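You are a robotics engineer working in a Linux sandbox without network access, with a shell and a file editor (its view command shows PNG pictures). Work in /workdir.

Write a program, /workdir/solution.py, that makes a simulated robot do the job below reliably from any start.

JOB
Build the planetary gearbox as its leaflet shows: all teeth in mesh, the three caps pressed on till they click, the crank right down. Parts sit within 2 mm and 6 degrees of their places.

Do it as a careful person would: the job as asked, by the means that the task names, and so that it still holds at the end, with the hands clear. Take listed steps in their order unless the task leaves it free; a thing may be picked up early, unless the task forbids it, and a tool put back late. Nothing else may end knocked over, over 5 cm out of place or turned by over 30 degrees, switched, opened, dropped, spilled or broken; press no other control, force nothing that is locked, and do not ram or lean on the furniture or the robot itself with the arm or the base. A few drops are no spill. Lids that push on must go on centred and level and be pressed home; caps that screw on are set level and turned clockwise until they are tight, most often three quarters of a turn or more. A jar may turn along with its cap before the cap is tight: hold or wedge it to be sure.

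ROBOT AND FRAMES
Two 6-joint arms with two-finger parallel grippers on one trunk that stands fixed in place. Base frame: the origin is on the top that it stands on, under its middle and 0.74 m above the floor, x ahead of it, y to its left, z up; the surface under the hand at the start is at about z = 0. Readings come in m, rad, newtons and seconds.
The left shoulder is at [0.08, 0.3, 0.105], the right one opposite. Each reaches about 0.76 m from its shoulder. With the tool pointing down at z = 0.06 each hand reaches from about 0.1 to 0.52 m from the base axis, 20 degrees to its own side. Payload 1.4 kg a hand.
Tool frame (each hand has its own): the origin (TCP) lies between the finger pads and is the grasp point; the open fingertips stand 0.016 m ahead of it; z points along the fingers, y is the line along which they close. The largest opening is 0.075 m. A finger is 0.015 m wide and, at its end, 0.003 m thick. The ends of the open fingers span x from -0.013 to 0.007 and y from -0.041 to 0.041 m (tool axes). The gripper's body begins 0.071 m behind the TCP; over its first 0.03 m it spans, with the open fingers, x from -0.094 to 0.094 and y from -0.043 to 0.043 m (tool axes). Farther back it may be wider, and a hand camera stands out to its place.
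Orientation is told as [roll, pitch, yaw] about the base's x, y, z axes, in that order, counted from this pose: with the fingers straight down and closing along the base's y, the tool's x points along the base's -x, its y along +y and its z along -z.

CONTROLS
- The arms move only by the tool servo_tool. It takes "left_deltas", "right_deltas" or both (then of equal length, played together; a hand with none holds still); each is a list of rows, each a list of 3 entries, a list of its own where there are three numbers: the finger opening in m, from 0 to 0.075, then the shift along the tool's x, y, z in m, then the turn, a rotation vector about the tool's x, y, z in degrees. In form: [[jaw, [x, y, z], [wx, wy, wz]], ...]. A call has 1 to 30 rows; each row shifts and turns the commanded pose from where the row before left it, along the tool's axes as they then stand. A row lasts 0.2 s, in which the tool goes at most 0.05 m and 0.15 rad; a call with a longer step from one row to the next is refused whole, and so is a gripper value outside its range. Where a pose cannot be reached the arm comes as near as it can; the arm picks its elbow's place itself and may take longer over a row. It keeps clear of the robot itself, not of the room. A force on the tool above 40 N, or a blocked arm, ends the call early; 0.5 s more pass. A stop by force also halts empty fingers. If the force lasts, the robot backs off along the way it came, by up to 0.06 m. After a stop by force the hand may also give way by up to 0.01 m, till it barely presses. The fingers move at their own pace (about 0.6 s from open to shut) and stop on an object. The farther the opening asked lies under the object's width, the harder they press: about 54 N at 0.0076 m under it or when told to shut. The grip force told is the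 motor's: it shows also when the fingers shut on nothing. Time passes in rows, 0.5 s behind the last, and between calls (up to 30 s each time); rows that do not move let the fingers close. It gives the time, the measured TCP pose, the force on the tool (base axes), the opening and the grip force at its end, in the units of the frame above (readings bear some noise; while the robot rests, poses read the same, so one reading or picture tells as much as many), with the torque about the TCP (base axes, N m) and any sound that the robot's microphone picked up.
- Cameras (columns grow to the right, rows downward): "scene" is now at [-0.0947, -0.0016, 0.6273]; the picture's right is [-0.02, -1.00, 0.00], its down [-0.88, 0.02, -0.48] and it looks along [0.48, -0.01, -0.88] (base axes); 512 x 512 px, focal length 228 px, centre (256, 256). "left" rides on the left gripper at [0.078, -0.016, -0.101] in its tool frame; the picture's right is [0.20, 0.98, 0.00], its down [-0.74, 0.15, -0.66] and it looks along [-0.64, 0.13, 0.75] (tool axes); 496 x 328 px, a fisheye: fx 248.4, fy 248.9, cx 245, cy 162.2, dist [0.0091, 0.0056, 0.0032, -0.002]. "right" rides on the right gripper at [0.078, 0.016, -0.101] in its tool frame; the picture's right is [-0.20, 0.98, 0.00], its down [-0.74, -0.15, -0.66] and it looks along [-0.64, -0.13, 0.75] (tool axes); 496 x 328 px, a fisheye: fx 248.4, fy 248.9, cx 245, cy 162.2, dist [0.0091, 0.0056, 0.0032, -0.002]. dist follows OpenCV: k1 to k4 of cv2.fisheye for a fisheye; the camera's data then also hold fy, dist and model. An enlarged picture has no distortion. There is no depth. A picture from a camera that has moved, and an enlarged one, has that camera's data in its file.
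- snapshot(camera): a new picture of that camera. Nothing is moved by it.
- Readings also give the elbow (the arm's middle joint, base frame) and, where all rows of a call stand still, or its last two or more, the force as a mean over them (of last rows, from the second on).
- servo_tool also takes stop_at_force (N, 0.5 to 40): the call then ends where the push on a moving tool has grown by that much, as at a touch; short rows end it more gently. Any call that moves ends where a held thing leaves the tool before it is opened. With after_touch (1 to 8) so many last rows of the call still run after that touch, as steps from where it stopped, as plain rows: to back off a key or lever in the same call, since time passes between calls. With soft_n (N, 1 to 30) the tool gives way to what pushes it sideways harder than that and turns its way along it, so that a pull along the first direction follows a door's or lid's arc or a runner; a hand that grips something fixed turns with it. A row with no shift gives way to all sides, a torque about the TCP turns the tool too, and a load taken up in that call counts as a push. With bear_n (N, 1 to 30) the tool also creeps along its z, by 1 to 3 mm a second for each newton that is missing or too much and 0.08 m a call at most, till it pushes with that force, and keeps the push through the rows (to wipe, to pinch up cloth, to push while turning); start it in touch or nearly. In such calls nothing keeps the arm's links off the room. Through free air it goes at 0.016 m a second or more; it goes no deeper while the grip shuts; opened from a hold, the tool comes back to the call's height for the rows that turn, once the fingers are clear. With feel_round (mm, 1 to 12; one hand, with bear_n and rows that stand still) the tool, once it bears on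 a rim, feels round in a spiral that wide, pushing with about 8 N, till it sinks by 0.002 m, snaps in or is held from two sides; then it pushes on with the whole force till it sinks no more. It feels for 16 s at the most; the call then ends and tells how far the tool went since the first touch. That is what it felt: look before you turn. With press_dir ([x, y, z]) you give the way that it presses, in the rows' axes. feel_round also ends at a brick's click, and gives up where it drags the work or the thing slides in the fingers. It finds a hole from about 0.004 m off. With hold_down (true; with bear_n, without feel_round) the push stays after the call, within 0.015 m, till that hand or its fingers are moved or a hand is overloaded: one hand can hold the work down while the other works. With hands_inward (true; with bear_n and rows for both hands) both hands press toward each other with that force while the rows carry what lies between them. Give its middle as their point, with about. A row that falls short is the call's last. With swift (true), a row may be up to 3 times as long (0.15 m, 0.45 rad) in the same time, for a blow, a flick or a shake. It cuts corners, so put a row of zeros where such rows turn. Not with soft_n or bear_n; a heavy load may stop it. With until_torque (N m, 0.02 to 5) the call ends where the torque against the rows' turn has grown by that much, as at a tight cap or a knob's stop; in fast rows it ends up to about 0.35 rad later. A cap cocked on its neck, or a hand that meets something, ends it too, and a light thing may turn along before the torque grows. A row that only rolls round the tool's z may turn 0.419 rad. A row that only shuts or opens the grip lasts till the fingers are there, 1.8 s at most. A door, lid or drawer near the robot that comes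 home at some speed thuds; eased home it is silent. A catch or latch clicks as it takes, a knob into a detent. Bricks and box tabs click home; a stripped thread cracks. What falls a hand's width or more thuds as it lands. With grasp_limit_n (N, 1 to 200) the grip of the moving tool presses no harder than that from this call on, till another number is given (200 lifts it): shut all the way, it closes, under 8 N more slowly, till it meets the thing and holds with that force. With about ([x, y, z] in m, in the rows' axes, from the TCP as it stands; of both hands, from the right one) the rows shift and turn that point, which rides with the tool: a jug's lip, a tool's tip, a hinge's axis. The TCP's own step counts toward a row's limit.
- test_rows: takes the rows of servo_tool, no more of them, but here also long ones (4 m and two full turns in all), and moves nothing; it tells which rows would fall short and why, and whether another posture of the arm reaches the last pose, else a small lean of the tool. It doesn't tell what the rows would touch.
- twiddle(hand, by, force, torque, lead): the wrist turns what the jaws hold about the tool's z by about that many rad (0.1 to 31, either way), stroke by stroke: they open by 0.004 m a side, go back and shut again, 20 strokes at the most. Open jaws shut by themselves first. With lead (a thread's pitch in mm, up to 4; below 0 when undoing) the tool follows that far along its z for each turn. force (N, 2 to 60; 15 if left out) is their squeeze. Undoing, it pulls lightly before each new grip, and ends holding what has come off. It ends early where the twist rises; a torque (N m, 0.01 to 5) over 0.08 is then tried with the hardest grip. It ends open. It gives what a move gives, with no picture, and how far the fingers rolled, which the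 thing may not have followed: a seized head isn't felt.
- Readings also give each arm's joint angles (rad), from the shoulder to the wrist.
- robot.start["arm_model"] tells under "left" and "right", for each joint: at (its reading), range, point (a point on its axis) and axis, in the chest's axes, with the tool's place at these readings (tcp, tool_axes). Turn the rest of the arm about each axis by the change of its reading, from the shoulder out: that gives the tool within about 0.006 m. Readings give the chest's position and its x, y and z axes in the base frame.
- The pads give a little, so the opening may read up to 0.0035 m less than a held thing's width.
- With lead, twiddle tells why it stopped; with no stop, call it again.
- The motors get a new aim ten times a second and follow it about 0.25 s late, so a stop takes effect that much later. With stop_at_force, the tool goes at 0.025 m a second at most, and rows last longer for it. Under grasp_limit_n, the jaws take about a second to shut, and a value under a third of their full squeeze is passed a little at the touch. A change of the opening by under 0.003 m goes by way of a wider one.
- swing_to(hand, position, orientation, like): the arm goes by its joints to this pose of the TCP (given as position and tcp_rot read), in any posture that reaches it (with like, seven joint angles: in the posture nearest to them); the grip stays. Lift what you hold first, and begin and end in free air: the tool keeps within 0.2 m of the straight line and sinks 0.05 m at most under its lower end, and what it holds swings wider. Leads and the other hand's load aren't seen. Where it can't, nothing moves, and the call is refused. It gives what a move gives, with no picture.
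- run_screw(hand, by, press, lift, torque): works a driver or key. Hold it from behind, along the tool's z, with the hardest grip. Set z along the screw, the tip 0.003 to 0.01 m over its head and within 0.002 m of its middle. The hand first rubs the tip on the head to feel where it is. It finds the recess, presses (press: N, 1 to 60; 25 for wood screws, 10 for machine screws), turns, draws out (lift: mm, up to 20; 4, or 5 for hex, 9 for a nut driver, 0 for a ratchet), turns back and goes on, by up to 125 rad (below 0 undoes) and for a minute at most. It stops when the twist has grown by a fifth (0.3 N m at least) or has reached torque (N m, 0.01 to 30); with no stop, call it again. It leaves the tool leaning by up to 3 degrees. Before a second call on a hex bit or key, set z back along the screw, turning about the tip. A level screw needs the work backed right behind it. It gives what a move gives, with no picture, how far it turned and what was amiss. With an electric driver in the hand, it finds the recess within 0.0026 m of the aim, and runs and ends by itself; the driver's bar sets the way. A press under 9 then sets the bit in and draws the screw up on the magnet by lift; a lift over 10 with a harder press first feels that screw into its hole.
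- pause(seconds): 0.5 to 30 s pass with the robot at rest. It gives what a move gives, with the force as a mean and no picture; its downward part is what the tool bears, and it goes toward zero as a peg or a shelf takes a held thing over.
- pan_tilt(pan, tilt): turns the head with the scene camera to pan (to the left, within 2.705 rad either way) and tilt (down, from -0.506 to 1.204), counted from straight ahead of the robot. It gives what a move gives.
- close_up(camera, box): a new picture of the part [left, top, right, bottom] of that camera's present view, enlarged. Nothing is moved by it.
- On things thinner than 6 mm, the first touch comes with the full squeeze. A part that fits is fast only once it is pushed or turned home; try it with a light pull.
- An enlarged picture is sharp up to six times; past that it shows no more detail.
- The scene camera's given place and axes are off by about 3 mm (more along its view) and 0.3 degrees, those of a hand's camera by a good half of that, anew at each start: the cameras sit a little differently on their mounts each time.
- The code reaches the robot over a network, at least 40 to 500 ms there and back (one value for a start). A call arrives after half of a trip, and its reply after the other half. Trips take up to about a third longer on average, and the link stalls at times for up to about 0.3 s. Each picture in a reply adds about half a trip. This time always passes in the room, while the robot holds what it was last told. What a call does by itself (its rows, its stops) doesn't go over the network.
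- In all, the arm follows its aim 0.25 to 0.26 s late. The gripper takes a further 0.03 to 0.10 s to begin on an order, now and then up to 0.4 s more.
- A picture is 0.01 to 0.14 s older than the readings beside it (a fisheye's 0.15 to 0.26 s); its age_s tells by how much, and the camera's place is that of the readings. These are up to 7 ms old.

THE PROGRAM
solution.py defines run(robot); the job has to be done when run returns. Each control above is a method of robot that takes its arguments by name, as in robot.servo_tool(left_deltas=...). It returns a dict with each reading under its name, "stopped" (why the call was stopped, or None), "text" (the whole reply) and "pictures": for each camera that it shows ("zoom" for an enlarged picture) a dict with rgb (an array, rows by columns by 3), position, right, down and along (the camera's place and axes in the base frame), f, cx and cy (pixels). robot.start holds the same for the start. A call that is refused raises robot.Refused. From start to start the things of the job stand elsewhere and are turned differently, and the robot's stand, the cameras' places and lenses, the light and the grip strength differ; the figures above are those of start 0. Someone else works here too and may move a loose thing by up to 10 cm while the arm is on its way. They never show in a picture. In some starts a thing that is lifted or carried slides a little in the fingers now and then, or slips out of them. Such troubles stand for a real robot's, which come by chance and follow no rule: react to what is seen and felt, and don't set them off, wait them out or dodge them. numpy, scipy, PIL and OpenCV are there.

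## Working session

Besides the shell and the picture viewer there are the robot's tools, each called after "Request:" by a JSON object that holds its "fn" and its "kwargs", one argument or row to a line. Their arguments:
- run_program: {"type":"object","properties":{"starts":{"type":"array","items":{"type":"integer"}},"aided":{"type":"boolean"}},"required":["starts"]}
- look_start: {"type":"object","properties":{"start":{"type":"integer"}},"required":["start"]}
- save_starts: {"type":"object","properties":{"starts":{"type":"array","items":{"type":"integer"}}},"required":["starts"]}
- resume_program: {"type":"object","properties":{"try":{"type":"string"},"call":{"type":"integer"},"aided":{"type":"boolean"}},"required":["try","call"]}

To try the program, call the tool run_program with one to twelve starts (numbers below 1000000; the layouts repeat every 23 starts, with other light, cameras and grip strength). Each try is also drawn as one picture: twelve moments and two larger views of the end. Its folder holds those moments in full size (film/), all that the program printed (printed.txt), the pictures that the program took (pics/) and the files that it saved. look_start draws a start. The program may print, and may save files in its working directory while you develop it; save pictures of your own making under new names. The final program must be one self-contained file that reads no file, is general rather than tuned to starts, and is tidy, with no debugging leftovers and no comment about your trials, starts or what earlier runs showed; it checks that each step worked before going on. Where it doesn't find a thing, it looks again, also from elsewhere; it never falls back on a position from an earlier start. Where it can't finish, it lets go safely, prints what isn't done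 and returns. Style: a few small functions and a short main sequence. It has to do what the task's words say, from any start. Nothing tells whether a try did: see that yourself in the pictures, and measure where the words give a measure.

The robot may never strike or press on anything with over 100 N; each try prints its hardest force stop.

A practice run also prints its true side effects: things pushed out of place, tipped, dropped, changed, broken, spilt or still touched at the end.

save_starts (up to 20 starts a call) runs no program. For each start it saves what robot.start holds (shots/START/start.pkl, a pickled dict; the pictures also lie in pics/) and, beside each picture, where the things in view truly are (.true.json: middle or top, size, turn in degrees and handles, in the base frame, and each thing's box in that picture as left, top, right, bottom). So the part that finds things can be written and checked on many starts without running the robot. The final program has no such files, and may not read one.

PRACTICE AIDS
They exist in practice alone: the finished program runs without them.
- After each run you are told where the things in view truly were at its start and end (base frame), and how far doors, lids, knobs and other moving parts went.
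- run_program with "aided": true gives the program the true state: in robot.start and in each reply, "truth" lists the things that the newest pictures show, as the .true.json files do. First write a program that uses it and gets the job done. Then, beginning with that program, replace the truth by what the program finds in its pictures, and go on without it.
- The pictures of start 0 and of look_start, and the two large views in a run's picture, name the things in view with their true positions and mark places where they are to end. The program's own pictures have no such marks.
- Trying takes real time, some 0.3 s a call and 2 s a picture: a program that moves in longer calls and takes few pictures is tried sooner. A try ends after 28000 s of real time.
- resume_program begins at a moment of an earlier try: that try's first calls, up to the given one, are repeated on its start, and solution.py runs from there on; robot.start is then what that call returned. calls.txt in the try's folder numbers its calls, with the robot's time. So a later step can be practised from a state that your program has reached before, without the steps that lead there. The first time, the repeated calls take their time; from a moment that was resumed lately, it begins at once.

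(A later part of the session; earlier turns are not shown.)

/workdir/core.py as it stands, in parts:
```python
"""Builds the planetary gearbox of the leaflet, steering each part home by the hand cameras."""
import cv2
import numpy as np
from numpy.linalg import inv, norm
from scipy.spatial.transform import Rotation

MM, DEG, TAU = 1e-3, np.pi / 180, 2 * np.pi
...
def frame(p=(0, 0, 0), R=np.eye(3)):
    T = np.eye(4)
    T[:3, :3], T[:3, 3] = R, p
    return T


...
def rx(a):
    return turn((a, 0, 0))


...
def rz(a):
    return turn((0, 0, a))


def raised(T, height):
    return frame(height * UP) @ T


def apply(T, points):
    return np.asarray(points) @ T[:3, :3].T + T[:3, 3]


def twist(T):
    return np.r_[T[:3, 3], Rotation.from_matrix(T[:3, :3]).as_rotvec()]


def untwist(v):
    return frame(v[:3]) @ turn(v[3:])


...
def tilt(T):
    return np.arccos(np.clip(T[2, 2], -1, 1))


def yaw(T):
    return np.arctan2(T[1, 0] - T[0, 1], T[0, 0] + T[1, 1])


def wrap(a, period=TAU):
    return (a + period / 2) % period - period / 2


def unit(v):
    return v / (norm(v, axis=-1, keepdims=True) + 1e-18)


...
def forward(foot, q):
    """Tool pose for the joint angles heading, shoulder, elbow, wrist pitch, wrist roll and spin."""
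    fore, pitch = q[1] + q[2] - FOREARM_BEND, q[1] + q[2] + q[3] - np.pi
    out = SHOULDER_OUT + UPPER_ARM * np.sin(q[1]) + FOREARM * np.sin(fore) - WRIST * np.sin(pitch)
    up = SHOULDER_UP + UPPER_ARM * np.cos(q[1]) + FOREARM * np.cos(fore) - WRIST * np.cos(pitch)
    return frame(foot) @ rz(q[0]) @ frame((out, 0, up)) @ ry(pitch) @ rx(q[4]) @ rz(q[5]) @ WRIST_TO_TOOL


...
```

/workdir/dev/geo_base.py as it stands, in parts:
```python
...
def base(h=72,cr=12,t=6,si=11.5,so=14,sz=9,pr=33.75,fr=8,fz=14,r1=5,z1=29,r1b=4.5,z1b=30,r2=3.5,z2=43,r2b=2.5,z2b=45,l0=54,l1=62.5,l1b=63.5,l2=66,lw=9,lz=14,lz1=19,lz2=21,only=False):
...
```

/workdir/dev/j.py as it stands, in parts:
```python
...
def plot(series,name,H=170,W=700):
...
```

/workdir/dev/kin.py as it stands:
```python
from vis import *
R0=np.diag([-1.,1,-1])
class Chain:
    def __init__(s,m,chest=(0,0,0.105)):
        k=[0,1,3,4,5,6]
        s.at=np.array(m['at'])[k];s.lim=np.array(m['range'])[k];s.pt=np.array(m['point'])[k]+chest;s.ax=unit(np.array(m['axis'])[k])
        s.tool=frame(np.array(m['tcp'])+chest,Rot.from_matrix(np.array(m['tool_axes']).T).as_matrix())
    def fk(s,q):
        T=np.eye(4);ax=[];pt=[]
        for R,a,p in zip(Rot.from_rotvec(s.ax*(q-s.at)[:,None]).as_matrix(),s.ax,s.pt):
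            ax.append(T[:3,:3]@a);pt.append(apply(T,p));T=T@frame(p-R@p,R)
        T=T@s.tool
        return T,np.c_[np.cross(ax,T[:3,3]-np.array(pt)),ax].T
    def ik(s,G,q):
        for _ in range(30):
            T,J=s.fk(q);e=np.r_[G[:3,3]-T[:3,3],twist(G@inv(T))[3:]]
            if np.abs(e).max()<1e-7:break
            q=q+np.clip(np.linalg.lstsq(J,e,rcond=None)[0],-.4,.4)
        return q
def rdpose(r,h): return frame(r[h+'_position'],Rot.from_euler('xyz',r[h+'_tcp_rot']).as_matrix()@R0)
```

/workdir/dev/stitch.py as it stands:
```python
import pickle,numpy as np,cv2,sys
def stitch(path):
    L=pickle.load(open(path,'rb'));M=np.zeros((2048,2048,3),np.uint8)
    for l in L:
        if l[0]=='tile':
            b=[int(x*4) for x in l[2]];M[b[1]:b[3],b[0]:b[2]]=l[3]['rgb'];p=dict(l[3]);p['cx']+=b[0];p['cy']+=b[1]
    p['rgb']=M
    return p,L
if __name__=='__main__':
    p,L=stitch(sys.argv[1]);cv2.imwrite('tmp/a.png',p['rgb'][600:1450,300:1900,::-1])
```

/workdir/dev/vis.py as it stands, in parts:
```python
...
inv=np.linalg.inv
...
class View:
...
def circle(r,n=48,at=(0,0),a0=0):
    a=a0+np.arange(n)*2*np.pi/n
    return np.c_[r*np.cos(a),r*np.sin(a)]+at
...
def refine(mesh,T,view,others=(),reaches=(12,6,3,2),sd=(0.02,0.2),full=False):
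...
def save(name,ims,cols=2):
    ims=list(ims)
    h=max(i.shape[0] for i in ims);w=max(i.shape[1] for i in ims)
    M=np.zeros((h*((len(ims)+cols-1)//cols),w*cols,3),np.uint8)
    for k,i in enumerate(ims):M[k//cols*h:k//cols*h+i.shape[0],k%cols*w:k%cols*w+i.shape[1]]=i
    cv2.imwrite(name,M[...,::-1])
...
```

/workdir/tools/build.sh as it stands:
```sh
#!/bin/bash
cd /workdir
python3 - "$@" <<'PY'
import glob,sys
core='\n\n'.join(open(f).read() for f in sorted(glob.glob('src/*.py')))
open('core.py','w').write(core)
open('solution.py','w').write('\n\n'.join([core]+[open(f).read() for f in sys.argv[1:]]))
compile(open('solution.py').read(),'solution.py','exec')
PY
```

```bash
cd /workdir && python3 - <<'E'
import pickle,numpy as np
for s in(2,):
    L=pickle.load(open(f'runs/011_start{s}/log.pkl','rb'))
    for tag in('A','B','B2','D','C1','C-1'):
        i=[k for k,l in enumerate(L) if l[0]==tag]
        X=np.array([L[k][1]-L[k][2] for k in i])*1e3
        if tag[0]=='C':
            print(tag)
            for j in range(6):print('  ',' '.join('%d'%round(-x*int(tag[1:])) for x in X[:,j]))
        else:print(tag,X.mean(0).round(1),X.std(0).round(1))
        if tag in('B2','D'):
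            for j in range(6):print('  ',' '.join('%d'%round(x) for x in X[:,j]))
E
```

```text
A [ 4.4 10.2 -7.7  4.1  7.2  5.6] [1.7 2.  3.2 2.9 2.4 2.7]
B [ 2.8  7.8 -6.   2.8  5.6  5.8] [2.8 2.5 4.4 3.8 2.3 2.4]
B2 [ 3.2  9.6 -5.3  1.5  5.4  6. ] [2.4 3.  6.  4.2 2.2 3.2]
   5 6 5 6 4 6 2 1 -3 3 1 0 1 4 5 1 3 6 5 5
   8 10 13 9 12 14 5 6 12 10 5 8 9 10 2 10 8 7 13 11
   -3 -7 -10 -7 -11 -12 6 4 -13 -8 -4 -10 -9 -6 4 -14 1 3 -4 -2
   0 1 4 2 4 5 -6 -8 5 4 2 6 7 1 -3 7 -1 -4 -1 -3
   7 4 7 6 6 1 4 3 10 5 5 6 5 2 5 3 9 6 2 7
   6 7 2 3 8 5 10 7 12 9 7 8 7 8 4 3 8 2 -2 4
D [-3.1 -3.5  2.8 -3.5  1.6  2.1] [2.4 2.7 2.9 2.2 1.9 3.2]
   0 1 -2 -3 -3 -4 -8 1 -6 -4 -6 -5 -6 -3 -2 -5 -2 -1 -2 -1
   -3 -9 -6 -5 -4 -3 -4 2 -7 -6 -5 -1 -7 -4 -6 -2 -6 0 -2 -1
   2 3 4 5 4 7 1 -3 7 6 2 3 4 -1 9 0 4 2 -1 2
   0 -2 -5 -5 -3 -5 -4 -3 -6 -6 -4 -4 -5 -1 -8 0 -6 -7 -1 -3
   0 -3 0 3 0 5 1 -2 1 4 1 0 1 2 2 4 2 3 2 1
   0 1 -1 0 3 7 6 -3 7 6 5 -1 4 1 -1 7 -1 0 -1 2
C1
   0 1 2 2 0 -2 2 5 5 4 3 2 4 3 2 3
   0 0 0 0 6 3 4 0 5 9 8 7 9 12 16 10
   0 -2 0 -3 -9 -7 -3 0 -9 -12 -9 -12 -14 -18 -12 -16
   0 4 3 4 5 5 4 0 7 8 6 10 12 12 6 8
   1 0 0 2 0 0 2 2 1 4 3 4 3 4 2 3
   0 3 2 4 5 5 2 3 4 2 3 4 5 5 5 6
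C-1
   0 0 -4 2 0 -2 -2 2 0 0 0 0 -2 -3 -2 -2
   -2 0 0 2 0 0 3 0 0 0 0 2 2 1 2 5
   0 0 0 0 -2 -5 -2 -2 -2 2 0 -3 -2 -4 0 -8
   -4 -2 0 -3 2 1 -3 -4 4 -2 -2 0 -1 0 -2 0
   0 2 1 2 0 2 3 4 5 5 6 3 5 6 5 5
   -1 0 1 0 2 2 7 5 4 5 7 5 4 10 11 8
```

```bash
cd /workdir && cat > dev/armchar2.py <<'E'
import sys;sys.path[:0]=['.','dev']
from vis import *
from geo_base import base
from j import plot
import core,pickle
par=dict(cr=14.1,t=6.4,si=11.45,so=14.45,sz=9.3,pr=33.75,fr=8,fz=13.9,r1=5,z1=27.9,r1b=4.33,z1b=28.9,r2=3.4,z2=41.5,r2b=2.43,z2b=42.9,l0=55.9,l1=62.4,l1b=63.95,l2=67,lw=9,lz=13.9,lz1=17.7,lz2=20)
m=base(**par);m0=base(**par,only=True)
t,am,L=pickle.load(open('runs/005_start2/log.pkl','rb'))
W=frame([*t['centre'][:2],0.0021])@rz(np.radians(t['yaw']))
E=np.eye(4);mount=None;foot=np.array([.06,-.3,0]);X=[]
for tag,cam,cmd,pic,r in L[:60]:
    v=View(pic);q=(np.delete(r['right_joint angles'],2)-[0,0,0,0,np.pi/2,0])*[1,1,1,1,-1,-1];rd=core.forward(foot,q)
    if mount is None:mount=inv(rd)@v.pose
    rd2=v.pose@inv(mount)
    T=inv(E@v.pose)@W
    T,s=refine(m0,T,v,reaches=(30,20,10,5));T,s=refine(m,T,v,reaches=(3,2))
    true=W@inv(T)@inv(mount);E=true@inv(rd2)
    p=[0,0,0.08]
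    X.append([apply(x,p) for x in(frame(*cmd),rd,rd2,true)])
X=np.array(X)*1e3;X-=X.mean(0)
plot([x for j in range(3) for x in(('xyz'[j]+' cmd,read,true',[X[:,0,j],X[:,1,j],X[:,3,j]]),('true-read, true-campose',[X[:,3,j]-X[:,1,j],X[:,3,j]-X[:,2,j]]))],'tmp/a.png',260,750)
E
python3 dev/armchar2.py
```

```text
(no output)
```

View /workdir/tmp/a.png

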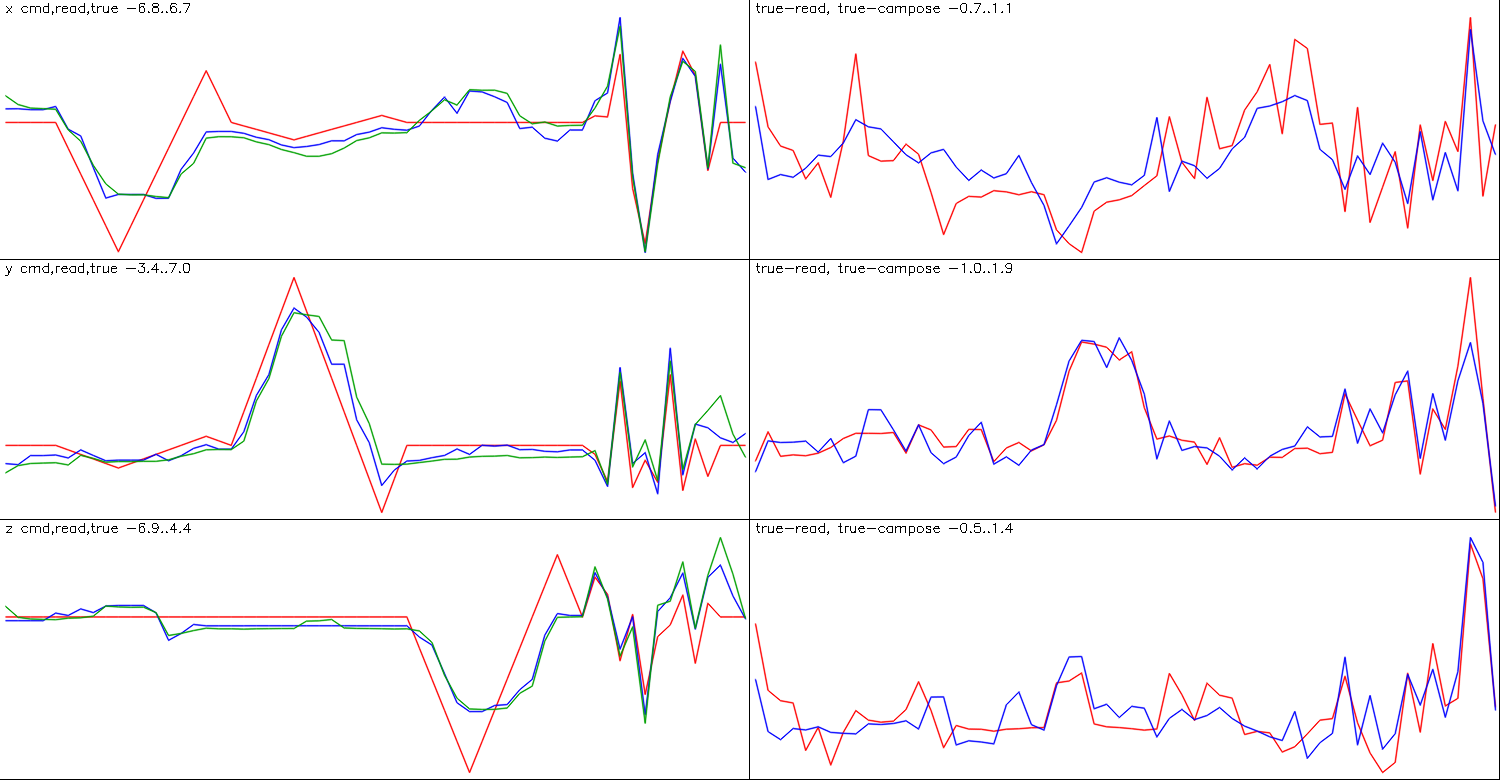

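```bash
cd /workdir
cat > src/20_meshes.py <<'E'
# ---------------------------------------------------------------- meshes

class Mesh:
    """A surface of quads, made of lofts: stacks of closed outlines with equally many corners."""

    def __init__(self, lofts):
        quads, edges, nv, nq = [], [], 0, 0
        for m, n, _ in map(np.shape, lofts):
            v, q = nv + np.arange(m * n).reshape(m, n), nq + np.arange((m - 1) * n).reshape(m - 1, n)
            w = np.roll(v, -1, 1)
            quads.append(np.stack([v[:-1], w[:-1], w[1:], v[1:]], -1).reshape(-1, 4))
            edges.append(np.stack([v[1:-1], w[1:-1], q[:-1], q[1:]], -1).reshape(-1, 4))
            edges.append(np.stack([v[:-1], v[1:], q, np.roll(q, 1, 1)], -1).reshape(-1, 4))
            nv, nq = nv + v.size, nq + q.size
        self.vertices = np.vstack([L.reshape(-1, 3) for L in lofts])
        self.edges, self.quads = np.vstack(edges), self.vertices[np.vstack(quads)]
        across = np.cross(self.quads[:, 2] - self.quads[:, 0], self.quads[:, 3] - self.quads[:, 1])
        self.middles, self.normals, self.areas = self.quads.mean(1), unit(across), norm(across, axis=1)
        self.sharp = (self.normals[self.edges[:, 2]] * self.normals[self.edges[:, 3]]).sum(1) < 0.6

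    def scatter(self, count):
        """Points spread over the surface."""
        chance = np.random.default_rng(0)
        a, b, c, d = chance.choice(self.quads, count, p=self.areas / self.areas.sum()).transpose(1, 0, 2)
        s, t = chance.random((2, count, 1))
        return (a + s * (b - a)) * (1 - t) + (d + s * (c - d)) * t

    def facing(self, T):
        """Which quads face the camera; T is the mesh's pose in the camera's axes."""
        return ((inv(T)[:3, 3] - self.middles) * self.normals).sum(1) > 0

    def hides(self, T, points):
        """Which of the points (camera axes) lie behind the mesh."""
        front = self.facing(T)
        quads, normals = apply(T, self.quads[front]), self.normals[front] @ T[:3, :3].T
        near = (points - 0.4 * MM * unit(points)).astype(np.float32)
        hidden = near @ normals.T.astype(np.float32) < np.float32((quads.mean(1) * normals).sum(1) - 0.03 * MM)
        for i in range(4):
            hidden &= near @ unit(np.cross(quads[:, i], quads[:, i - 1])).T.astype(np.float32) >= 0
        return hidden.any(1)

    def outline(self, pose, view, others=(), count=700):
        """Points (mesh axes) on the edges that a view shows, and the edges' normals in the picture."""
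        T = view.inverse @ pose
        left, right = self.facing(T)[self.edges[:, 2:]].T
        ahead = (apply(T, self.vertices)[:, 2] > 0.02)[self.edges[:, :2]].all(1)
        shown = ((left != right) | (left & self.sharp)) & ahead
        ends = self.vertices[self.edges[shown, :2]]
        along = np.diff(view.pixels(apply(T, ends)), axis=1)[:, 0]
        way = np.r_[0, np.cumsum(norm(along, axis=1))]
        i, t = np.divmod(np.interp(np.arange(0.5, way[-1], max(1.5, way[-1] / count)), way, np.arange(len(way))), 1)
        i = i.astype(int)
        points = ends[i, 0] + t[:, None] * (ends[i, 1] - ends[i, 0])
        seen = apply(T, points)
        uv, rim = view.pixels(seen), (left != right)[shown][i]
        keep = view.covers(uv, 5)
        for mesh, where in [(self, pose), *others]:
            keep[keep] = ~mesh.hides(view.inverse @ where, seen[keep])
        keep &= rim | (KDTree(uv[keep & rim]).query(uv)[0] > 3.5)
        return points[keep], unit(along[i[keep]])[:, ::-1] * (1, -1)


def arc(radius, first, last, count, at=(0, 0)):
    angles = np.linspace(first, last, count) * DEG
    return radius * np.c_[np.cos(angles), np.sin(angles)] + at


def loft(sections):
    """Sections are (outline, height), in millimetres."""
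    return np.array([np.c_[xy, np.full(len(xy), z)] for xy, z in sections]) * MM


def lathe(profile, sides=48, at=(0, 0)):
    return loft([(arc(r, 0, 360, sides + 1, at)[:-1], z) for r, z in profile])


def solid(*sections):
    (bottom, low), (top, high) = sections[0], sections[-1]
    return loft([(0 * bottom + bottom.mean(0), low), *sections, (0 * top + top.mean(0), high)])


def mirrored(*half):
    return np.vstack([np.multiply(half, (1.0, -1.0)), half[::-1]])


def around(piece, count, first=0.0):
    return [apply(rz(first + k * TAU / count), piece) for k in range(count)]


def teeth(count, full, thin, low):
    full, thin = mirrored(*full), mirrored(*thin)
    return around(solid((thin, low), (full, low + 1.85), (full, low + 12.15), (thin, low + 14)), count)


def base_mesh():
    plate = np.vstack([arc(14.1, 0, 90, 9, (57.9, 57.9)) @ rz(-k * TAU / 4)[:2, :2] for k in range(4)])
    seat = lathe([(15, 8.5), (14.45, 8.5), (14.45, 11.3), (11.45, 11.3), (11.45, 8.5), (11, 8.5)])
    post = lathe([(9, 8.5), (8, 8.5), (8, 16), (5, 16), (5, 30), (4.33, 31), (3.4, 31), (3.4, 43.6), (2.43, 45),
                  (0, 45)], 24, (33.75, 0))
    ledge, wall, lip = (mirrored((a, 9), (b, 9)) for a, b in ((55.9, 62.4), (62.4, 67), (63.95, 67)))
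    return Mesh([solid((plate, 2.1), (plate, 8.5)), seat, *around(post, 3, TAU / 4),
                 *around(solid((ledge, 8.5), (ledge, 16)), 3, -TAU / 4),
                 *around(solid((wall, 8.5), (wall, 19.8), (lip, 22.1)), 3, -TAU / 4)])


def bearing_mesh():
    return Mesh([lathe([(5, 0), (11, 0), (11, 7), (9.3, 7), (9.3, 6.95), (6.5, 6.95), (6.5, 7), (4.2, 7), (4.2, 0),
                        (5, 0)])])


def ring_mesh():
    return Mesh([lathe([(57, 0), (62, 0), (62, 14), (55.84, 14), (55.84, 0), (57, 0)], 84),
                 *teeth(42, [(51.15, 0.93), (55.8, 3.39)], [(52.3, 0.34), (55.8, 1.3)], 0)])


def planet_mesh():
    return Mesh([lathe([(7, 0), (15.63, 0), (15.63, 14), (5.8, 14), (5.8, 0), (7, 0)], 30),
                 *teeth(15, [(15.3, 2), (18.15, 2.03), (20.95, 0.58)], [(15.3, 0.66), (17.35, 0.63), (19.65, 0.22)], 0)])


def sun_mesh():
    return Mesh([lathe([(0, 0), (2.7, 0), (3.7, 1), (3.7, 6.8), (11.88, 6.8), (11.88, 20.8), (9, 20.8), (9, 40.7),
                        (8, 42.1), (0, 42.1)], 36),
                 lathe([(7.1, 42.1), (6.94, 42.1), (6.94, 52), (5.44, 54), (0, 54)], 6),
                 *teeth(12, [(11.6, 1.76), (14.46, 2.01), (17.24, 0.54)], [(11.6, 0.6), (14, 0.58), (15.97, 0.19)], 6.8)])


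def carrier_mesh():
    third = np.vstack([arc(9, 0, 180, 13, (0, 51.9)), arc(18, 120, 180, 9)])
    shape = np.vstack([third @ rz(-k * TAU / 3)[:2, :2] for k in range(3)])
    return Mesh([solid((shape, 0), (shape, 4.5)), lathe([(10, 4.5), (9.45, 4.5), (9.45, 0)]),
                 *around(lathe([(4.5, 4.5), (3.8, 4.5), (3.8, 0)], 24, (33.75, 0)), 3, TAU / 4)])


def cap_mesh():
    return Mesh([lathe([(0, 0), (8, 0), (8, 13), (0, 13)])])


def crank_mesh():
    shape = np.vstack([arc(9, -85.2, 85.2, 17, (48, 0)), arc(13, 85.2, 274.8, 25)])
    return Mesh([solid((shape, 0), (shape, 9.4)), lathe([(8, 9.4), (7.5, 9.4), (7.5, 0)], 6),
                 lathe([(6.65, 9.4), (7.94, 30.1), (6.56, 32.3), (0, 32.3)], 32, (48, 0))])


# Sections of a finger in the tool's axes (mm): z, front, back, inner face, outer face in front and at the back.
FINGER = np.array([[-44, 5.7, -56.5, 2.66, 21.24, 12], [-10.4, 5.8, -27.2, 0.6, 7.23, 6.5],
                   [13, 5.8, -6.3, -0.14, 3.29, 2.8], [14.5, 5.8, -4.55, 0.05, 2.65, 2.4],
                   [15, 3.35, -3.65, 0.26, 1.8, 1.8]])


def finger_mesh(gap):
    one = solid(*[(np.array([(back, inner), (front, inner), (front, thick), (back, thin)]) + (0, gap / 2 / MM), z)
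                  for z, front, back, inner, thick, thin in FINGER])
    return Mesh([one, one[:, ::-1] * (1, -1, 1)])
E
sed -i 's/^from scipy.spatial.transform import Rotation/from scipy.spatial import KDTree\nfrom scipy.spatial.transform import Rotation/' src/10_geometry.py
cat > src/30_vision.py <<'E'
# ---------------------------------------------------------------- fitting meshes to pictures

def camera_pose(picture):
    axes = np.c_[picture["right"], picture["down"], picture["along"]]
    return frame(picture["position"], Rotation.from_matrix(axes).as_matrix())


def hues(rgb):
    """Logarithms of red over green and of green over blue."""
    return -np.diff(np.log(rgb + np.float32(4)), axis=-1)


class View:
    """A picture without distortion, with its camera's pose and colour cast."""

    def __init__(self, picture, pose, cast=0.0):
        self.rgb, self.pose, self.inverse, self.cast = picture["rgb"].astype(np.float32), pose, inv(pose), cast
        self.f, self.centre = picture["f"], np.array([picture["cx"], picture["cy"]]) - 0.5

    def pixels(self, seen):
        return self.centre + self.f * seen[..., :2] / np.maximum(seen[..., 2:], MM)

    def project(self, pose, points):
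        return self.pixels(apply(self.inverse @ pose, points))

    def covers(self, uv, margin=0):
        return ((uv >= margin) & (uv <= len(self.rgb) - 1 - margin)).all(-1)

    def sample(self, uv):
        return cv2.remap(self.rgb, uv.astype(np.float32), None, cv2.INTER_CUBIC, borderMode=cv2.BORDER_REPLICATE)

    def edges_near(self, uv, normals, reach):
        """Offsets along the normals and strengths of the three clearest colour steps near each pixel."""
        steps = np.arange(-reach - 2, reach + 2.1, 0.5)
        line, aside = uv[:, None] + steps[:, None] * normals[:, None], normals[:, None, ::-1] * (1, -1)
        colour = sum(self.sample(line + k * aside) for k in (-1, 0, 1))
        slope = norm(colour[:, 4:] + colour[:, 3:-1] - colour[:, 1:-3] - colour[:, :-4], axis=2) / 9
        a, b, c = slope[:, :-2], slope[:, 1:-1], slope[:, 2:]
        peaks = b * ((b >= a) & (b > c) & (b > 3) & (b > 0.25 * b.max(1, keepdims=True)))
        offsets = steps[3:-3] + 0.25 * (a - c) / np.minimum(a - 2 * b + c, -1e-3)
        best = np.argsort(-peaks, 1)[:, :3]
        return np.take_along_axis(offsets, best, 1), np.take_along_axis(peaks, best, 1)


class Match:
    """A mesh's edges in one view, paired with the colour steps near them."""

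    def __init__(self, view, pose, points, normals, reach):
        self.view, self.points, self.normals, self.uv = view, points, normals, view.project(pose, points)
        self.offsets, self.strengths = view.edges_near(self.uv, normals, reach)

    def equations(self, pose, spread):
        """For each point: its motion with the pose, how many pixels it is off, and its weight."""
        T = self.view.inverse @ pose
        seen = apply(T, self.points)
        misses = self.offsets - ((self.view.pixels(seen) - self.uv) * self.normals).sum(1, keepdims=True)
        weights = np.minimum(self.strengths / 15, 1) * np.maximum(1 - (misses / spread)**2, 0)**2
        slant = (self.normals * seen[:, :2]).sum(1) / seen[:, 2]
        shift = self.view.f / seen[:, 2:] * np.c_[self.normals, -slant] @ T[:3, :3]
        return np.c_[shift, np.cross(self.points, shift), misses[np.arange(len(seen)), weights.argmax(1)], weights.max(1)]


def fit(mesh, guess, views, others=(), reaches=(10, 5, 3, 2), doubt=(0.02, 0.02, 0.02, 0.2, 0.2, 0.2)):
    """The pose near the guess at which the mesh's edges lie on those in the views, and how well (0 to 1)."""
    pose, prior = guess, np.diag(1 / np.square(doubt))
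    for k, reach in enumerate(reaches):
        if k % 2 == 0:
            outlines = [(view, *mesh.outline(pose, view, others)) for view in views]
        matches = [Match(view, pose, points, normals, reach) for view, points, normals in outlines if len(points) > 15]
        if not matches:
            return guess, 0.0
        for spread in reach * np.array([1.8, 1.4, 1.1, 0.9, 0.75]):
            rows = np.vstack([match.equations(pose, spread) for match in matches])
            J, miss, weight = rows[:, :6], rows[:, 6], rows[:, 7] / spread**2
            step = solve(J.T * weight @ J + prior, J.T @ (weight * miss) + prior @ twist(inv(pose) @ guess))
            pose = pose @ untwist(step)
    return pose, rows[:, 7].mean()


def slide(mesh, guess, view, others, distance):
    """The guess shifted across the view, by up to a distance, to where most of its edges meet colour steps."""
    points, normals = mesh.outline(guess, view, others, 400)
    depth = (view.inverse @ guess)[2, 3]
    cell = max(2.0, view.f * distance / depth / 20)
    size = int(len(view.rgb) / cell)
    small = cv2.resize(view.rgb, (size, size), interpolation=cv2.INTER_AREA)
    slopes = np.stack([cv2.Sobel(small, -1, 1, 0), cv2.Sobel(small, -1, 0, 1)], -1)
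    slopes = np.pad(slopes / np.sqrt((slopes**2).sum((2, 3), keepdims=True) + 60**2), [(21, 21)] * 2 + [(0, 0)] * 2)
    shifts = np.mgrid[-20:21, -20:21].reshape(2, -1).T
    cells = (view.project(guess, points) * size / len(view.rgb)).astype(int) + 21 + shifts[:, None]
    votes = (np.einsum("spcd,pd->spc", slopes[cells[..., 1], cells[..., 0]], np.float32(normals))**2).sum((1, 2))
    return frame(view.pose[:3, :2] @ shifts[votes.argmax()] * cell * depth / view.f) @ guess
E
sed -i 's/from numpy.linalg import inv, norm/from numpy.linalg import inv, norm, solve/' src/10_geometry.py
tools/build.sh
cat > dev/common.py <<'E'
import sys;sys.path[:0]=['/workdir','/workdir/dev']
from core import *
import pickle,json,time,glob
from stitch import stitch
from vis import save
np.set_printoptions(precision=2,suppress=True,linewidth=200)
NAMES={'gearbox base':'base','red-sealed bearing':'bearing','ring gear':'ring','planet gear':'planet','sun gear':'sun','three-armed carrier':'carrier','post cap':'cap','crank':'crank'}
def truth(start):
    out=[]
    for t in json.load(open(f'/workdir/shots/{start%23}/pics/000_scene.true.json'))['things']:
        if t['name'] in NAMES:
            k=NAMES[t['name']];T=frame([*t['centre'][:2],max(0,t['foot_top_z'][0])])@rz(t['yaw']*DEG)
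            if k=='crank':T=T@frame((-.022,0,0))
            if k=='carrier':T=T@frame((0,-.013,0))
            out.append((k,T,t['tilt']))
    return out
def overlay(view,items,scale=1.5,others=(),gamma=1):
    im=cv2.resize((255*(view.rgb/255)**gamma).astype(np.uint8),None,fx=scale,fy=scale,interpolation=cv2.INTER_CUBIC)
    for k,(m,T) in enumerate(items):
        P,n=m.outline(T,view,[x for j,x in enumerate(items) if j!=k]+list(others))
        for u in (view.project(T,P)+0.5)*scale-0.5:
            cv2.circle(im,tuple(int(x) for x in np.round(u*16)),9,[(0,255,0),(0,255,255),(255,0,255)][k%3],-1,cv2.LINE_AA,4)
    return im
E
cat > dev/t1.py <<'E'
from common import *
import core
M={k:getattr(core,k+'_mesh')() for k in NAMES.values()}
for s in(23,24,26,27,29,31,32,33):
    p,L=stitch(f'runs/008_start{s}/log.pkl');v=View(p,camera_pose(p))
    g=np.array([[x,y,0] for x in np.linspace(.1,.45,30) for y in np.linspace(-.4,.3,30)])
    c=v.sample(v.project(np.eye(4),g)[None])[0];tb=np.median(hues(c),0);G=np.median(c[:,1])
    print(s,'table',tb,G,end=' | ');seen=set()
    for k,T,tl in truth(s):
        if tl>5 or k in seen:continue
        seen.add(k);t0=time.time()
        T2,sc=fit(M[k],slide(M[k],T,v,(),0.01),[v],reaches=(5,3,2),doubt=(.02,.02,.003,.01,.01,.1))
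        c=v.sample(v.project(T2,M[k].scatter(500) if k!='bearing' else loft([(arc(7.9,0,360,50),7)])[0])[None])[0].clip(0)
        print(k,'%.2f'%sc,np.median(hues(c),0),'%.2f'%(np.median(c[:,1])/G),end=' ')
    print()
E
python3 dev/t1.py
```

```text
23 table [0.19 0.32] 165.86978 | base 0.83 [0.01 0.01] 0.46 bearing 0.71 [0.87 0.09] 0.41 ring 0.64 [0.03 0.08] 1.08 planet 0.86 [0.57 0.58] 0.72 carrier 0.86 [ 0.01 -0.01] 1.03 crank 0.84 [-0.36 -0.46] 0.60 cap 0.79 [0.93 0.28] 0.40 
24 table [0.17 0.23] 154.11615 | base 0.85 [-0.01 -0.08] 0.52 bearing 0.76 [ 0.91 -0.01] 0.43 ring 0.65 [ 0.01 -0.  ] 1.17 planet 0.82 [0.62 0.63] 0.66 sun 0.79 [0.19 1.06] 0.87 carrier 0.91 [-0.01 -0.09] 1.05 crank 0.93 [-0.41 -0.54] 0.64 cap 0.70 [0.97 0.16] 0.38 
26 table [0.21  nan] 156.44269 | base 0.83 [0.03 0.06] 0.41 ring 0.41 [0.09 0.16] 0.89 planet 0.84 [0.57 0.6 ] 0.72 carrier 0.84 [0.03 0.03] 1.09 crank 0.93 [-0.39 -0.45] 0.60 cap 0.82 [1.   0.35] 0.37 
27 table [0.17 0.25] 182.06908 | base 0.86 [ 0.01 -0.04] 0.43 bearing 0.73 [0.86 0.04] 0.45 ring 0.68 [0.03 0.02] 1.14 planet 0.86 [0.42 0.38] 0.76 carrier 0.90 [ 0.01 -0.05] 1.08 crank 0.95 [-0.4  -0.52] 0.60 cap 0.80 [0.98 0.25] 0.38 
29 table [0.19 0.28] 149.20074 | base 0.85 [ 0.   -0.02] 0.40 bearing 0.78 [0.95 0.07] 0.42 ring 0.69 [0.02 0.04] 1.24 planet 0.86 [0.59 0.59] 0.67 sun 0.81 [0.21 1.3 ] 0.85 carrier 0.92 [ 0.01 -0.04] 1.07 crank 0.94 [-0.41 -0.52] 0.57 cap 0.86 [1.03 0.22] 0.37 
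31 table [0.2  0.34] 142.82541 | base 0.86 [0.02 0.03] 0.40 bearing 0.79 [0.96 0.11] 0.41 ring 0.70 [0.04 0.09] 1.10 planet 0.86 [0.6  0.58] 0.72 sun 0.74 [0.22 1.35] 0.81 carrier 0.93 [0.02 0.  ] 1.05 crank 0.92 [-0.36 -0.47] 0.58 cap 0.79 [1.04 0.32] 0.36 
32 table [0.14 0.29] 162.78171 | base 0.89 [-0.04 -0.02] 0.53 bearing 0.83 [0.87 0.05] 0.47 ring 0.69 [-0.01  0.03] 1.16 planet 0.91 [0.53 0.56] 0.70 sun 0.83 [0.17 1.25] 0.82 carrier 0.88 [-0.04 -0.04] 1.07 crank 0.93 [-0.45 -0.5 ] 0.64 cap 0.85 [0.83 0.22] 0.40 
33 table [0.23  nan] 179.46765 | base 0.91 [0.05 0.07] 0.47 bearing 0.78 [0.97 0.14] 0.45 ring 0.68 [0.06 0.11] 1.16 planet 0.87 [0.59 0.66] 0.72 carrier 0.92 [0.05 0.04] 1.06 crank 0.96 [-0.38 -0.43] 0.61 cap 0.82 [1.04 0.34] 0.39 /workdir/core.py:246: RuntimeWarning: invalid value encountered in log
  return -np.diff(np.log(rgb + np.float32(4)), axis=-1)
```

```bash
cd /workdir && python3 - <<'E'
import re
s=open('src/20_meshes.py').read()
a=s.index('    def outline(');b=s.index('def arc(')
s=s[:a]+'''    def outline(self, pose, view, others=(), count=700):
        """Points (mesh axes) on the edges that a view shows, their normals in the picture and their spacing."""
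        T = view.inverse @ pose
        left, right = self.facing(T)[self.edges[:, 2:]].T
        ends = view.project(pose, self.vertices)[self.edges[:, :2]]
        inside = ((ends.max(1) > 0) & (ends.min(1) < len(view.rgb))).all(1) & view.covers(ends, -1500).all(1)
        shown = ((left != right) | (left & self.sharp)) & inside
        along = ends[shown, 1] - ends[shown, 0]
        way = np.r_[0, np.cumsum(norm(along, axis=1))]
        spacing = max(1.5, way[-1] / count)
        i, t = np.divmod(np.interp(np.arange(0.5, way[-1], spacing), way, np.arange(len(way))), 1)
        i = i.astype(int)
        first, last = self.vertices[self.edges[shown, :2][i].T]
        points, rim = first + t[:, None] * (last - first), (left != right)[shown][i]
        uv = view.project(pose, points)
        keep = view.covers(uv, 5)
        for mesh, where in [(self, pose), *others]:
            keep[keep] = ~mesh.hides(view.inverse @ where, apply(T, points[keep]))
        keep &= rim | (KDTree(uv[keep & rim]).query(uv)[0] > 3.5)
        return points[keep], unit(along[i[keep]])[:, ::-1] * (1, -1), spacing


'''+s[b:]
s=s.replace("return Mesh([lathe([(0, 0), (8, 0), (8, 13), (0, 13)])])","return Mesh([lathe([(0, 9.5), (3.85, 9.5), (3.85, 0), (8, 0), (8, 13), (0, 13)])])")
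open('src/20_meshes.py','w').write(s)
s=open('src/30_vision.py').read()
s=s.replace("points, normals = mesh.outline(guess, view, others, 400)","points, normals, _ = mesh.outline(guess, view, others, 400)")
s=s.replace("for view, points, normals in outlines if len(points) > 15]","for view, points, normals, _ in outlines if len(points) > 15]")
s=s.replace("return guess, 0.0","return Fit(guess, 0.0, -np.inf)")
s=s.replace("    return pose, rows[:, 7].mean()","""    score, length = rows[:, 7].mean(), sum(len(points) * spacing for _, points, _, spacing in outlines)
    return Fit(pose, score, (score - 0.45) * length)""")
s=s.replace("def camera_pose(","""Fit = namedtuple("Fit", "pose score evidence")


def camera_pose(""")
open('src/30_vision.py','w').write(s)
s=open('src/10_geometry.py').read()
s=s.replace("import cv2\n","from collections import namedtuple\n\nimport cv2\n")
open('src/10_geometry.py','w').write(s)
E
sed -i 's/P,n=m.outline/P,n,_=m.outline/' dev/common.py
cat > src/25_kinds.py <<'E'
# ---------------------------------------------------------------- kinds of part

# Where the pads meet a part (mm), the heading of the hand, how far the tips reach past that point, and the width.
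Pinch = namedtuple("Pinch", "point heading depth width")


def pinches(point, count, depth, width, headings=(0,), first=0.0):
    angles = first + np.arange(count) * TAU / count
    return [Pinch(apply(rz(a), point), a + h * DEG, depth, width) for a in angles for h in headings]


class Kind:
    """Shape and colour of a part, how often it repeats in a turn, and where it may be held."""

    def __init__(self, name, mesh, colour, repeats, holds, most_tilt=90, peg=0.0):
        self.name, self.mesh, self.colour, self.repeats, self.holds = name, mesh, colour, repeats, holds
        self.most_tilt, self.peg = most_tilt, peg
        self.points = self.painted = mesh.scatter(2500)
        self.middle = self.points.mean(0)
        self.radius = norm(self.points - self.middle, axis=1).max()

    def spins(self, step):
        """Turns about its axis that look different."""
        if not self.repeats:
            return [0.0]
        return np.linspace(0, TAU / self.repeats, max(3, round(TAU / self.repeats / step)), endpoint=False)


BASE = Kind("base", base_mesh(), "dark", 1, [], 0)
BEARING = Kind("bearing", bearing_mesh(), "red", 0, pinches((0, 0, 5.3), 24, 1.9, 22), peg=18 * MM)
RING = Kind("ring gear", ring_mesh(), "pale", 42, pinches((56.6, 0, 9.5), 21, 4.5, 10.8, (90, -90), TAU / 84), 30)
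PLANET = Kind("planet gear", planet_mesh(), "orange", 15, pinches((0, 0, 10.5), 30, 3.5, 41.5, (90,)))
SUN = Kind("sun gear", sun_mesh(), "yellow", 6, pinches((0, 0, 37), 36, 5, 18), 110)
CARRIER = Kind("carrier", carrier_mesh(), "pale", 3, pinches((0, 27, 2.3), 3, 2, 18, (90, -90)), 50, 19 * MM)
CAP = Kind("cap", cap_mesh(), "red", 0, pinches((0, 0, 8.5), 24, 4.5, 16), 180)
CRANK = Kind("crank", crank_mesh(), "blue", 1, pinches((0, 0, 5.3), 2, 3.3, 26), 180)
BEARING.painted = lathe([(r, 7) for r in np.linspace(6.5, 9.3, 6)], 120).reshape(-1, 3)
E
cat > src/35_find.py <<'E'
# ---------------------------------------------------------------- finding parts

TABLE_HUE = np.array([0.185, 0.31])
TABLE_CORNER, TABLE_SIZE = np.array([-0.1, -0.78]), (700, 1360)


def colour_cast(rgb):
    """A camera's colour cast, from the wood of the table in one of its pictures."""
    found, hue = hues(rgb[::3, ::3]).reshape(-1, 2), TABLE_HUE
    for radius in (0.2, 0.15, 0.1, 0.1):
        hue = np.median(np.vstack([hue, found[norm(found - hue, axis=1) < radius]]), axis=0)
    return hue - TABLE_HUE


class Plan:
    """A view laid onto the table's plane, one cell a millimetre."""

    def __init__(self, view):
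        self.view = view
        cells = np.dstack([*np.indices(TABLE_SIZE), np.zeros(TABLE_SIZE)]) * MM + (*TABLE_CORNER, 0)
        uv = view.project(frame(), cells)
        rgb = cv2.GaussianBlur(view.sample(uv).clip(0), None, 0.6)
        a, b = (hues(rgb) - view.cast).transpose(2, 0, 1)
        self.seen = view.covers(uv) & (rgb.sum(2) > 3)
        wood = (abs(a - 0.2) < 0.09) & (abs(b - 0.37) < 0.2) & self.seen
        grey, light = (abs(a) < 0.11) & (abs(b) < 0.18), rgb[..., 1] / np.median(np.r_[150, rgb[wood, 1]])
        self.masks = {"wood": wood, "dark": grey & (light < 0.7), "pale": grey & (light > 0.6),
                      "red": (a > 0.5) & (b < 0.6 * a), "orange": (a > 0.35) & (b > 0.6 * a) & (b < 2 * a),
                      "yellow": (b > 0.7) & (b > 2.6 * a), "blue": (a < -0.15) & (b < -0.2)}

    def blobs(self, kind):
        """Patches of a kind's colour and about its size: where they are, and the mask around them."""
        cell = kind.radius / 12
        mask = np.float32(self.masks[kind.colour] & self.seen)
        mask = np.pad(cv2.resize(mask, None, fx=MM / cell, fy=MM / cell, interpolation=cv2.INTER_AREA), 30)
        swell = cv2.GaussianBlur(mask, None, 8.5)
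        peaks = np.argwhere((swell > 0.04) & (swell == cv2.dilate(swell, np.ones((13, 13)))) & (swell < 0.85))
        return [(TABLE_CORNER + (np.array([i, j]) - 29.5) * cell, mask[i - 28:i + 29, j - 28:j + 29]) for i, j in peaks]


def attitudes(kind):
    """Ways in which a part may lie, the upright ones first."""
    upright = [rz(a) for a in kind.spins(10 * DEG)]
    tilts = [t * DEG for t in (15, 30, 50, 70, 90, 110, 135, 160) if t <= kind.most_tilt]
    toppled = [rz(a) @ rx(t) @ rz(s - a) for t in tilts for a in np.arange(18) * TAU / 18 for s in kind.spins(20 * DEG)]
    return upright, toppled + [R @ rx(np.pi) for R in upright if kind.most_tilt == 180]


def cover(kind, attitude, floor, eye, spot, mask):
    """How well a part's silhouette can be shifted to cover a blob (0 to 1), and the pose at which it does."""
    cell = kind.radius / 12
    pose = raised(attitude, floor - (kind.points @ attitude[2, :3]).min())
    points = apply(pose, kind.painted)
    middle = points.mean(0)
    shift = spot + (eye[:2] - spot) * middle[2] / eye[2] - middle[:2]
    shadow = eye[:2] + (points[:, :2] + shift - eye[:2]) * (eye[2] / (eye[2] - points[:, 2:]))
    shape = np.zeros((45, 45), np.float32)
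    shape[tuple(((shadow - spot) / cell + 22.5).astype(int).clip(0, 44).T)] = 1
    shared = cv2.matchTemplate(mask, shape, cv2.TM_CCORR)
    nearby = cv2.matchTemplate(mask, cv2.dilate(shape, None, iterations=3), cv2.TM_CCORR)
    _, share, _, (j, i) = cv2.minMaxLoc(shared / (shape.sum() + nearby - shared))
    return share, frame((*(shift + cell * np.array([i - 6, j - 6])), 0)) @ pose


def find(kind, plan, others=(), floor=0.0):
    """Every part of a kind that a view shows, the surest first."""
    found, eye, (upright, toppled) = [], plan.view.pose[:3, 3], attitudes(kind)
    for blob in plan.blobs(kind):
        fits = []
        for group, lean, favour in ((upright, 0.02, 1.25), (toppled, 0.3, 1)):
            covers = sorted((cover(kind, R, floor, eye, *blob) for R in group), key=lambda c: -c[0])
            for share, guess in [c for c in covers[:10] if c[0] > 0.45]:
                result = fit(kind.mesh, guess, [plan.view], others, doubt=(0.01, 0.01, 0.01, lean, lean, 0.3))
                fits.append(result._replace(evidence=result.evidence * share * favour))
            if not covers or covers[0][0] < 0.3:
                break
        found += [best for best in sorted(fits, key=lambda f: -f.evidence)[:1] if best.score > 0.5]
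    return sorted(found, key=lambda f: -f.evidence)
E
tools/build.sh
cat > dev/t2.py <<'E'
from common import *
import core
for s in map(int,sys.argv[1:]):
    p,L=stitch(f'runs/008_start{s}/log.pkl');v=View(p,camera_pose(p),colour_cast(p['rgb']));plan=Plan(v);tr=truth(s)
    print(s,v.cast)
    for k in NAMES.values():
        K=getattr(core,k.upper());t0=time.time();F=find(K,plan,floor=K.peg)
        o=[]
        for f in F:
            d,T=min(((norm((f.pose-T)[:2,3]),T) for n,T,_ in tr if n==k),key=lambda x:x[0],default=(1,f.pose))
            o.append(('%.2f/%d d%.0f z%.0f t%.0f y%.0f'%(f.score,f.evidence,d*1e3,f.pose[2,3]*1e3,tilt(f.pose)/DEG,wrap(yaw(f.pose)-yaw(T),TAU/(K.repeats or 999))/DEG)) if d<.04 else 'X%.2f/%d(%.2f,%.2f)'%(f.score,f.evidence,*f.pose[:2,3]))
        print('  ',k,'%.1fs'%(time.time()-t0),len(plan.blobs(K)),' | '.join(o))
E
export OMP_NUM_THREADS=1; python3 dev/t2.py 23 26 > tmp/o1 & python3 dev/t2.py 27 33 > tmp/o2; wait; cat tmp/o1 tmp/o2
```

```text
23 [0.01 0.02]
   base 1.2s 9 0.83/647 d3 z-1 t0 y0
   bearing 0.8s 8 0.81/61 d4 z17 t0 y-0 | X0.52/6(0.34,-0.01) | X0.52/5(0.45,0.03)
   ring 1.2s 12 
   planet 1.2s 7 0.85/188 d4 z-1 t1 y0 | 0.86/179 d4 z-2 t0 y-0 | 0.85/172 d5 z-2 t0 y0
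   sun 1.1s 1 0.77/97 d15 z-3 t27 y-2
   carrier 4.8s 12 X0.60/24(0.51,-0.08)
   cap 1.0s 8 0.89/33 d5 z-3 t0 y0 | 0.86/28 d5 z-4 t0 y0 | 0.85/27 d10 z13 t121 y-0
   crank 5.0s 3 0.86/87 d6 z-5 t0 y1 | X0.52/8(0.24,-0.70)
26 [0.03 0.07]
   base 1.7s 8 0.83/543 d2 z-0 t0 y-0
   bearing 1.0s 12 X0.83/64(0.16,-0.39) | X0.51/5(0.41,-0.20)
   ring 1.8s 13 0.79/395 d4 z-2 t0 y-4
   planet 1.6s 7 0.83/182 d2 z-1 t0 y-0 | 0.88/182 d2 z-1 t0 y-0 | 0.85/175 d3 z-2 t0 y0
   sun 0.6s 1 0.76/91 d24 z22 t109 y29
   carrier 7.0s 13 0.85/151 d2 z19 t0 y-0
   cap 1.0s 12 X0.73/30(0.25,0.51) | 0.87/26 d4 z-3 t0 y-0 | 0.97/24 d3 z2 t23 y0 | 0.85/23 d6 z-4 t0 y-0
   crank 2.6s 2 0.94/112 d6 z-3 t0 y0
27 [-0.01 -0.04]
   base 1.0s 8 0.87/673 d4 z-5 t0 y-0
   bearing 0.8s 12 0.78/56 d4 z16 t0 y0
   ring 1.5s 14 0.79/404 d2 z-8 t0 y-4
   planet 1.6s 8 0.88/208 d4 z-4 t0 y0 | 0.90/198 d4 z-5 t0 y-0 | 0.86/188 d4 z-4 t0 y-0
   sun 0.5s 1 0.74/78 d28 z22 t108 y-12
   carrier 5.6s 14 0.89/156 d3 z15 t0 y-0
   cap 0.8s 11 0.90/31 d5 z-4 t0 y-0 | 0.88/29 d6 z-2 t0 y-0 | 0.84/26 d3 z-5 t0 y-0
   crank 3.1s 2 0.95/99 d3 z-7 t0 y0
33 [0.04 0.06]
   base 0.9s 9 0.91/1090 d2 z1 t0 y0
   bearing 0.8s 16 0.78/83 d0 z14 t0 y-0 | X0.57/15(0.45,0.03) | X0.55/11(0.37,0.10) | X0.53/10(0.35,0.02)
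   ring 1.4s 12 0.83/637 d2 z-3 t0 y4
   planet 1.7s 10 0.88/277 d2 z1 t0 y0 | 0.88/257 d2 z1 t0 y-0 | 0.87/245 d1 z1 t0 y-0
   sun 0.5s 1 0.81/171 d27 z24 t109 y-29
   carrier 5.4s 12 0.92/292 d2 z19 t0 y-1 | X0.59/31(0.49,0.07)
   cap 1.0s 18 0.91/47 d3 z-5 t1 y0 | 0.89/44 d2 z-4 t1 y-0 | 0.88/39 d3 z-4 t0 y0 | X0.86/25(0.23,-0.18)
   crank 5.6s 4 0.96/190 d1 z1 t0 y-0
```

```bash
cd /workdir && cat > dev/t3.py <<'E'
from common import *
ims=[]
for s in (23,26):
    p,L=stitch(f'runs/008_start{s}/log.pkl');v=View(p,camera_pose(p),colour_cast(p['rgb']));plan=Plan(v)
    im=np.zeros((*TABLE_SIZE,3),np.uint8)
    for k,c in dict(wood=(120,90,50),dark=(0,90,90),pale=(255,255,255),red=(255,0,0),orange=(255,140,0),yellow=(255,255,0),blue=(0,0,255)).items():im[plan.masks[k]&plan.seen]=c
    im=im[::-1,::-1].copy()
    if s==26:
        u=v.project(np.eye(4),[.25,.51,0]).astype(int);im[:300,:300]=cv2.resize(p['rgb'][u[1]-75:u[1]+75,u[0]-75:u[0]+75],(300,300))
    ims.append(im)
save('tmp/a.png',ims,1)
E
python3 dev/t3.py
```

```text
Traceback (most recent call last):
  File "/workdir/dev/t3.py", line 9, in <module>
    u=v.project(np.eye(4),[.25,.51,0]).astype(int);im[:300,:300]=cv2.resize(p['rgb'][u[1]-75:u[1]+75,u[0]-75:u[0]+75],(300,300))
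                                                                 ~~~~~~~~~~^^^^^^^^^^^^^^^^^^^^^^^^^^^^^^^^^^^^^^^^^^^^^^^^^^^^^
cv2.error: OpenCV(4.12.0) /io/opencv/modules/imgproc/src/resize.cpp:4208: error: (-215:Assertion failed) !ssize.empty() in function 'resize'
```

View /workdir/tmp/a.png

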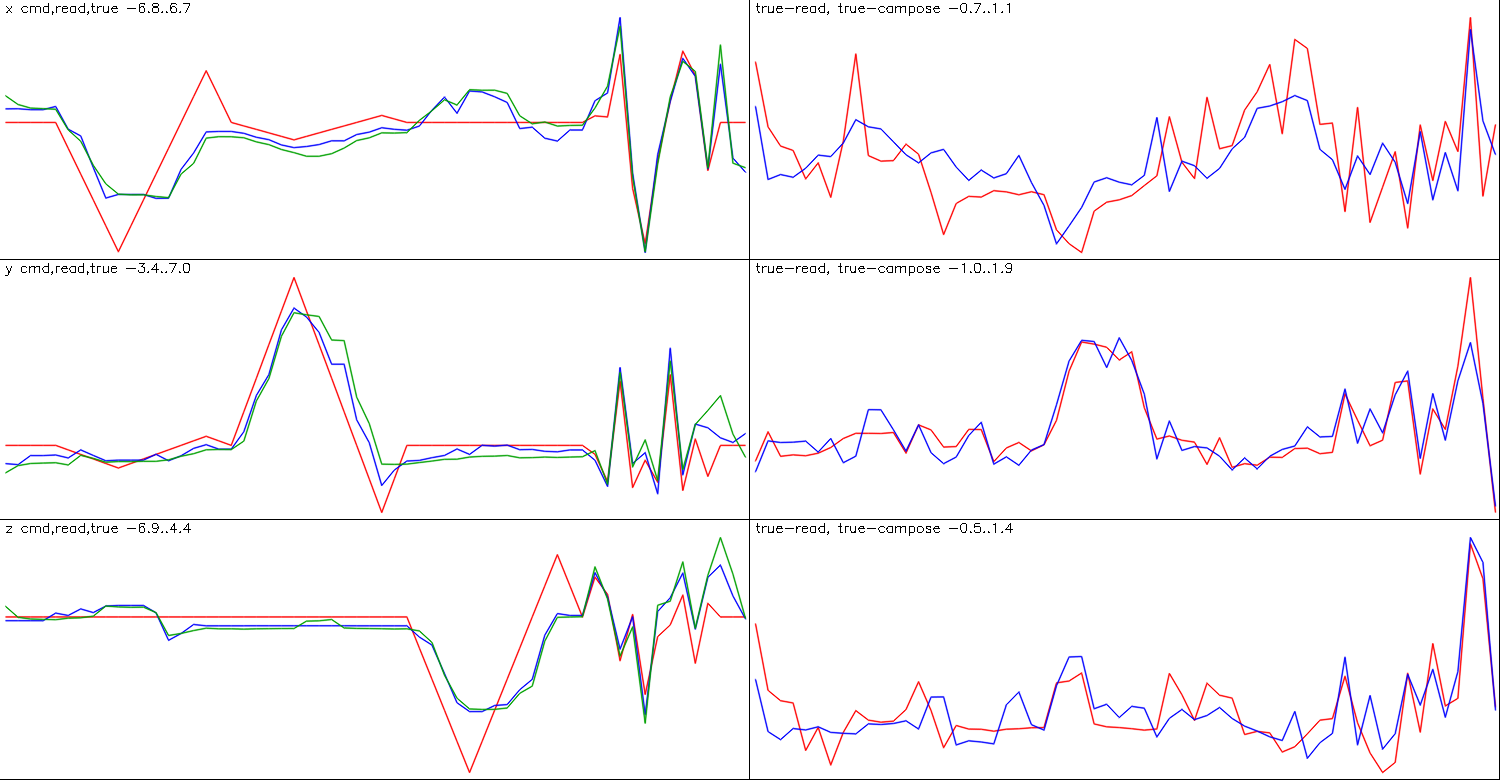

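```bash
cd /workdir && sed -i 's/u\[0\]-75:u\[0\]+75/max(0,u[0]-75):u[0]+75/; s/ims.append(im)/ims.append(cv2.resize(im,None,fx=.7,fy=.7))/' dev/t3.py && python3 dev/t3.py
```

```text
(no output)
```

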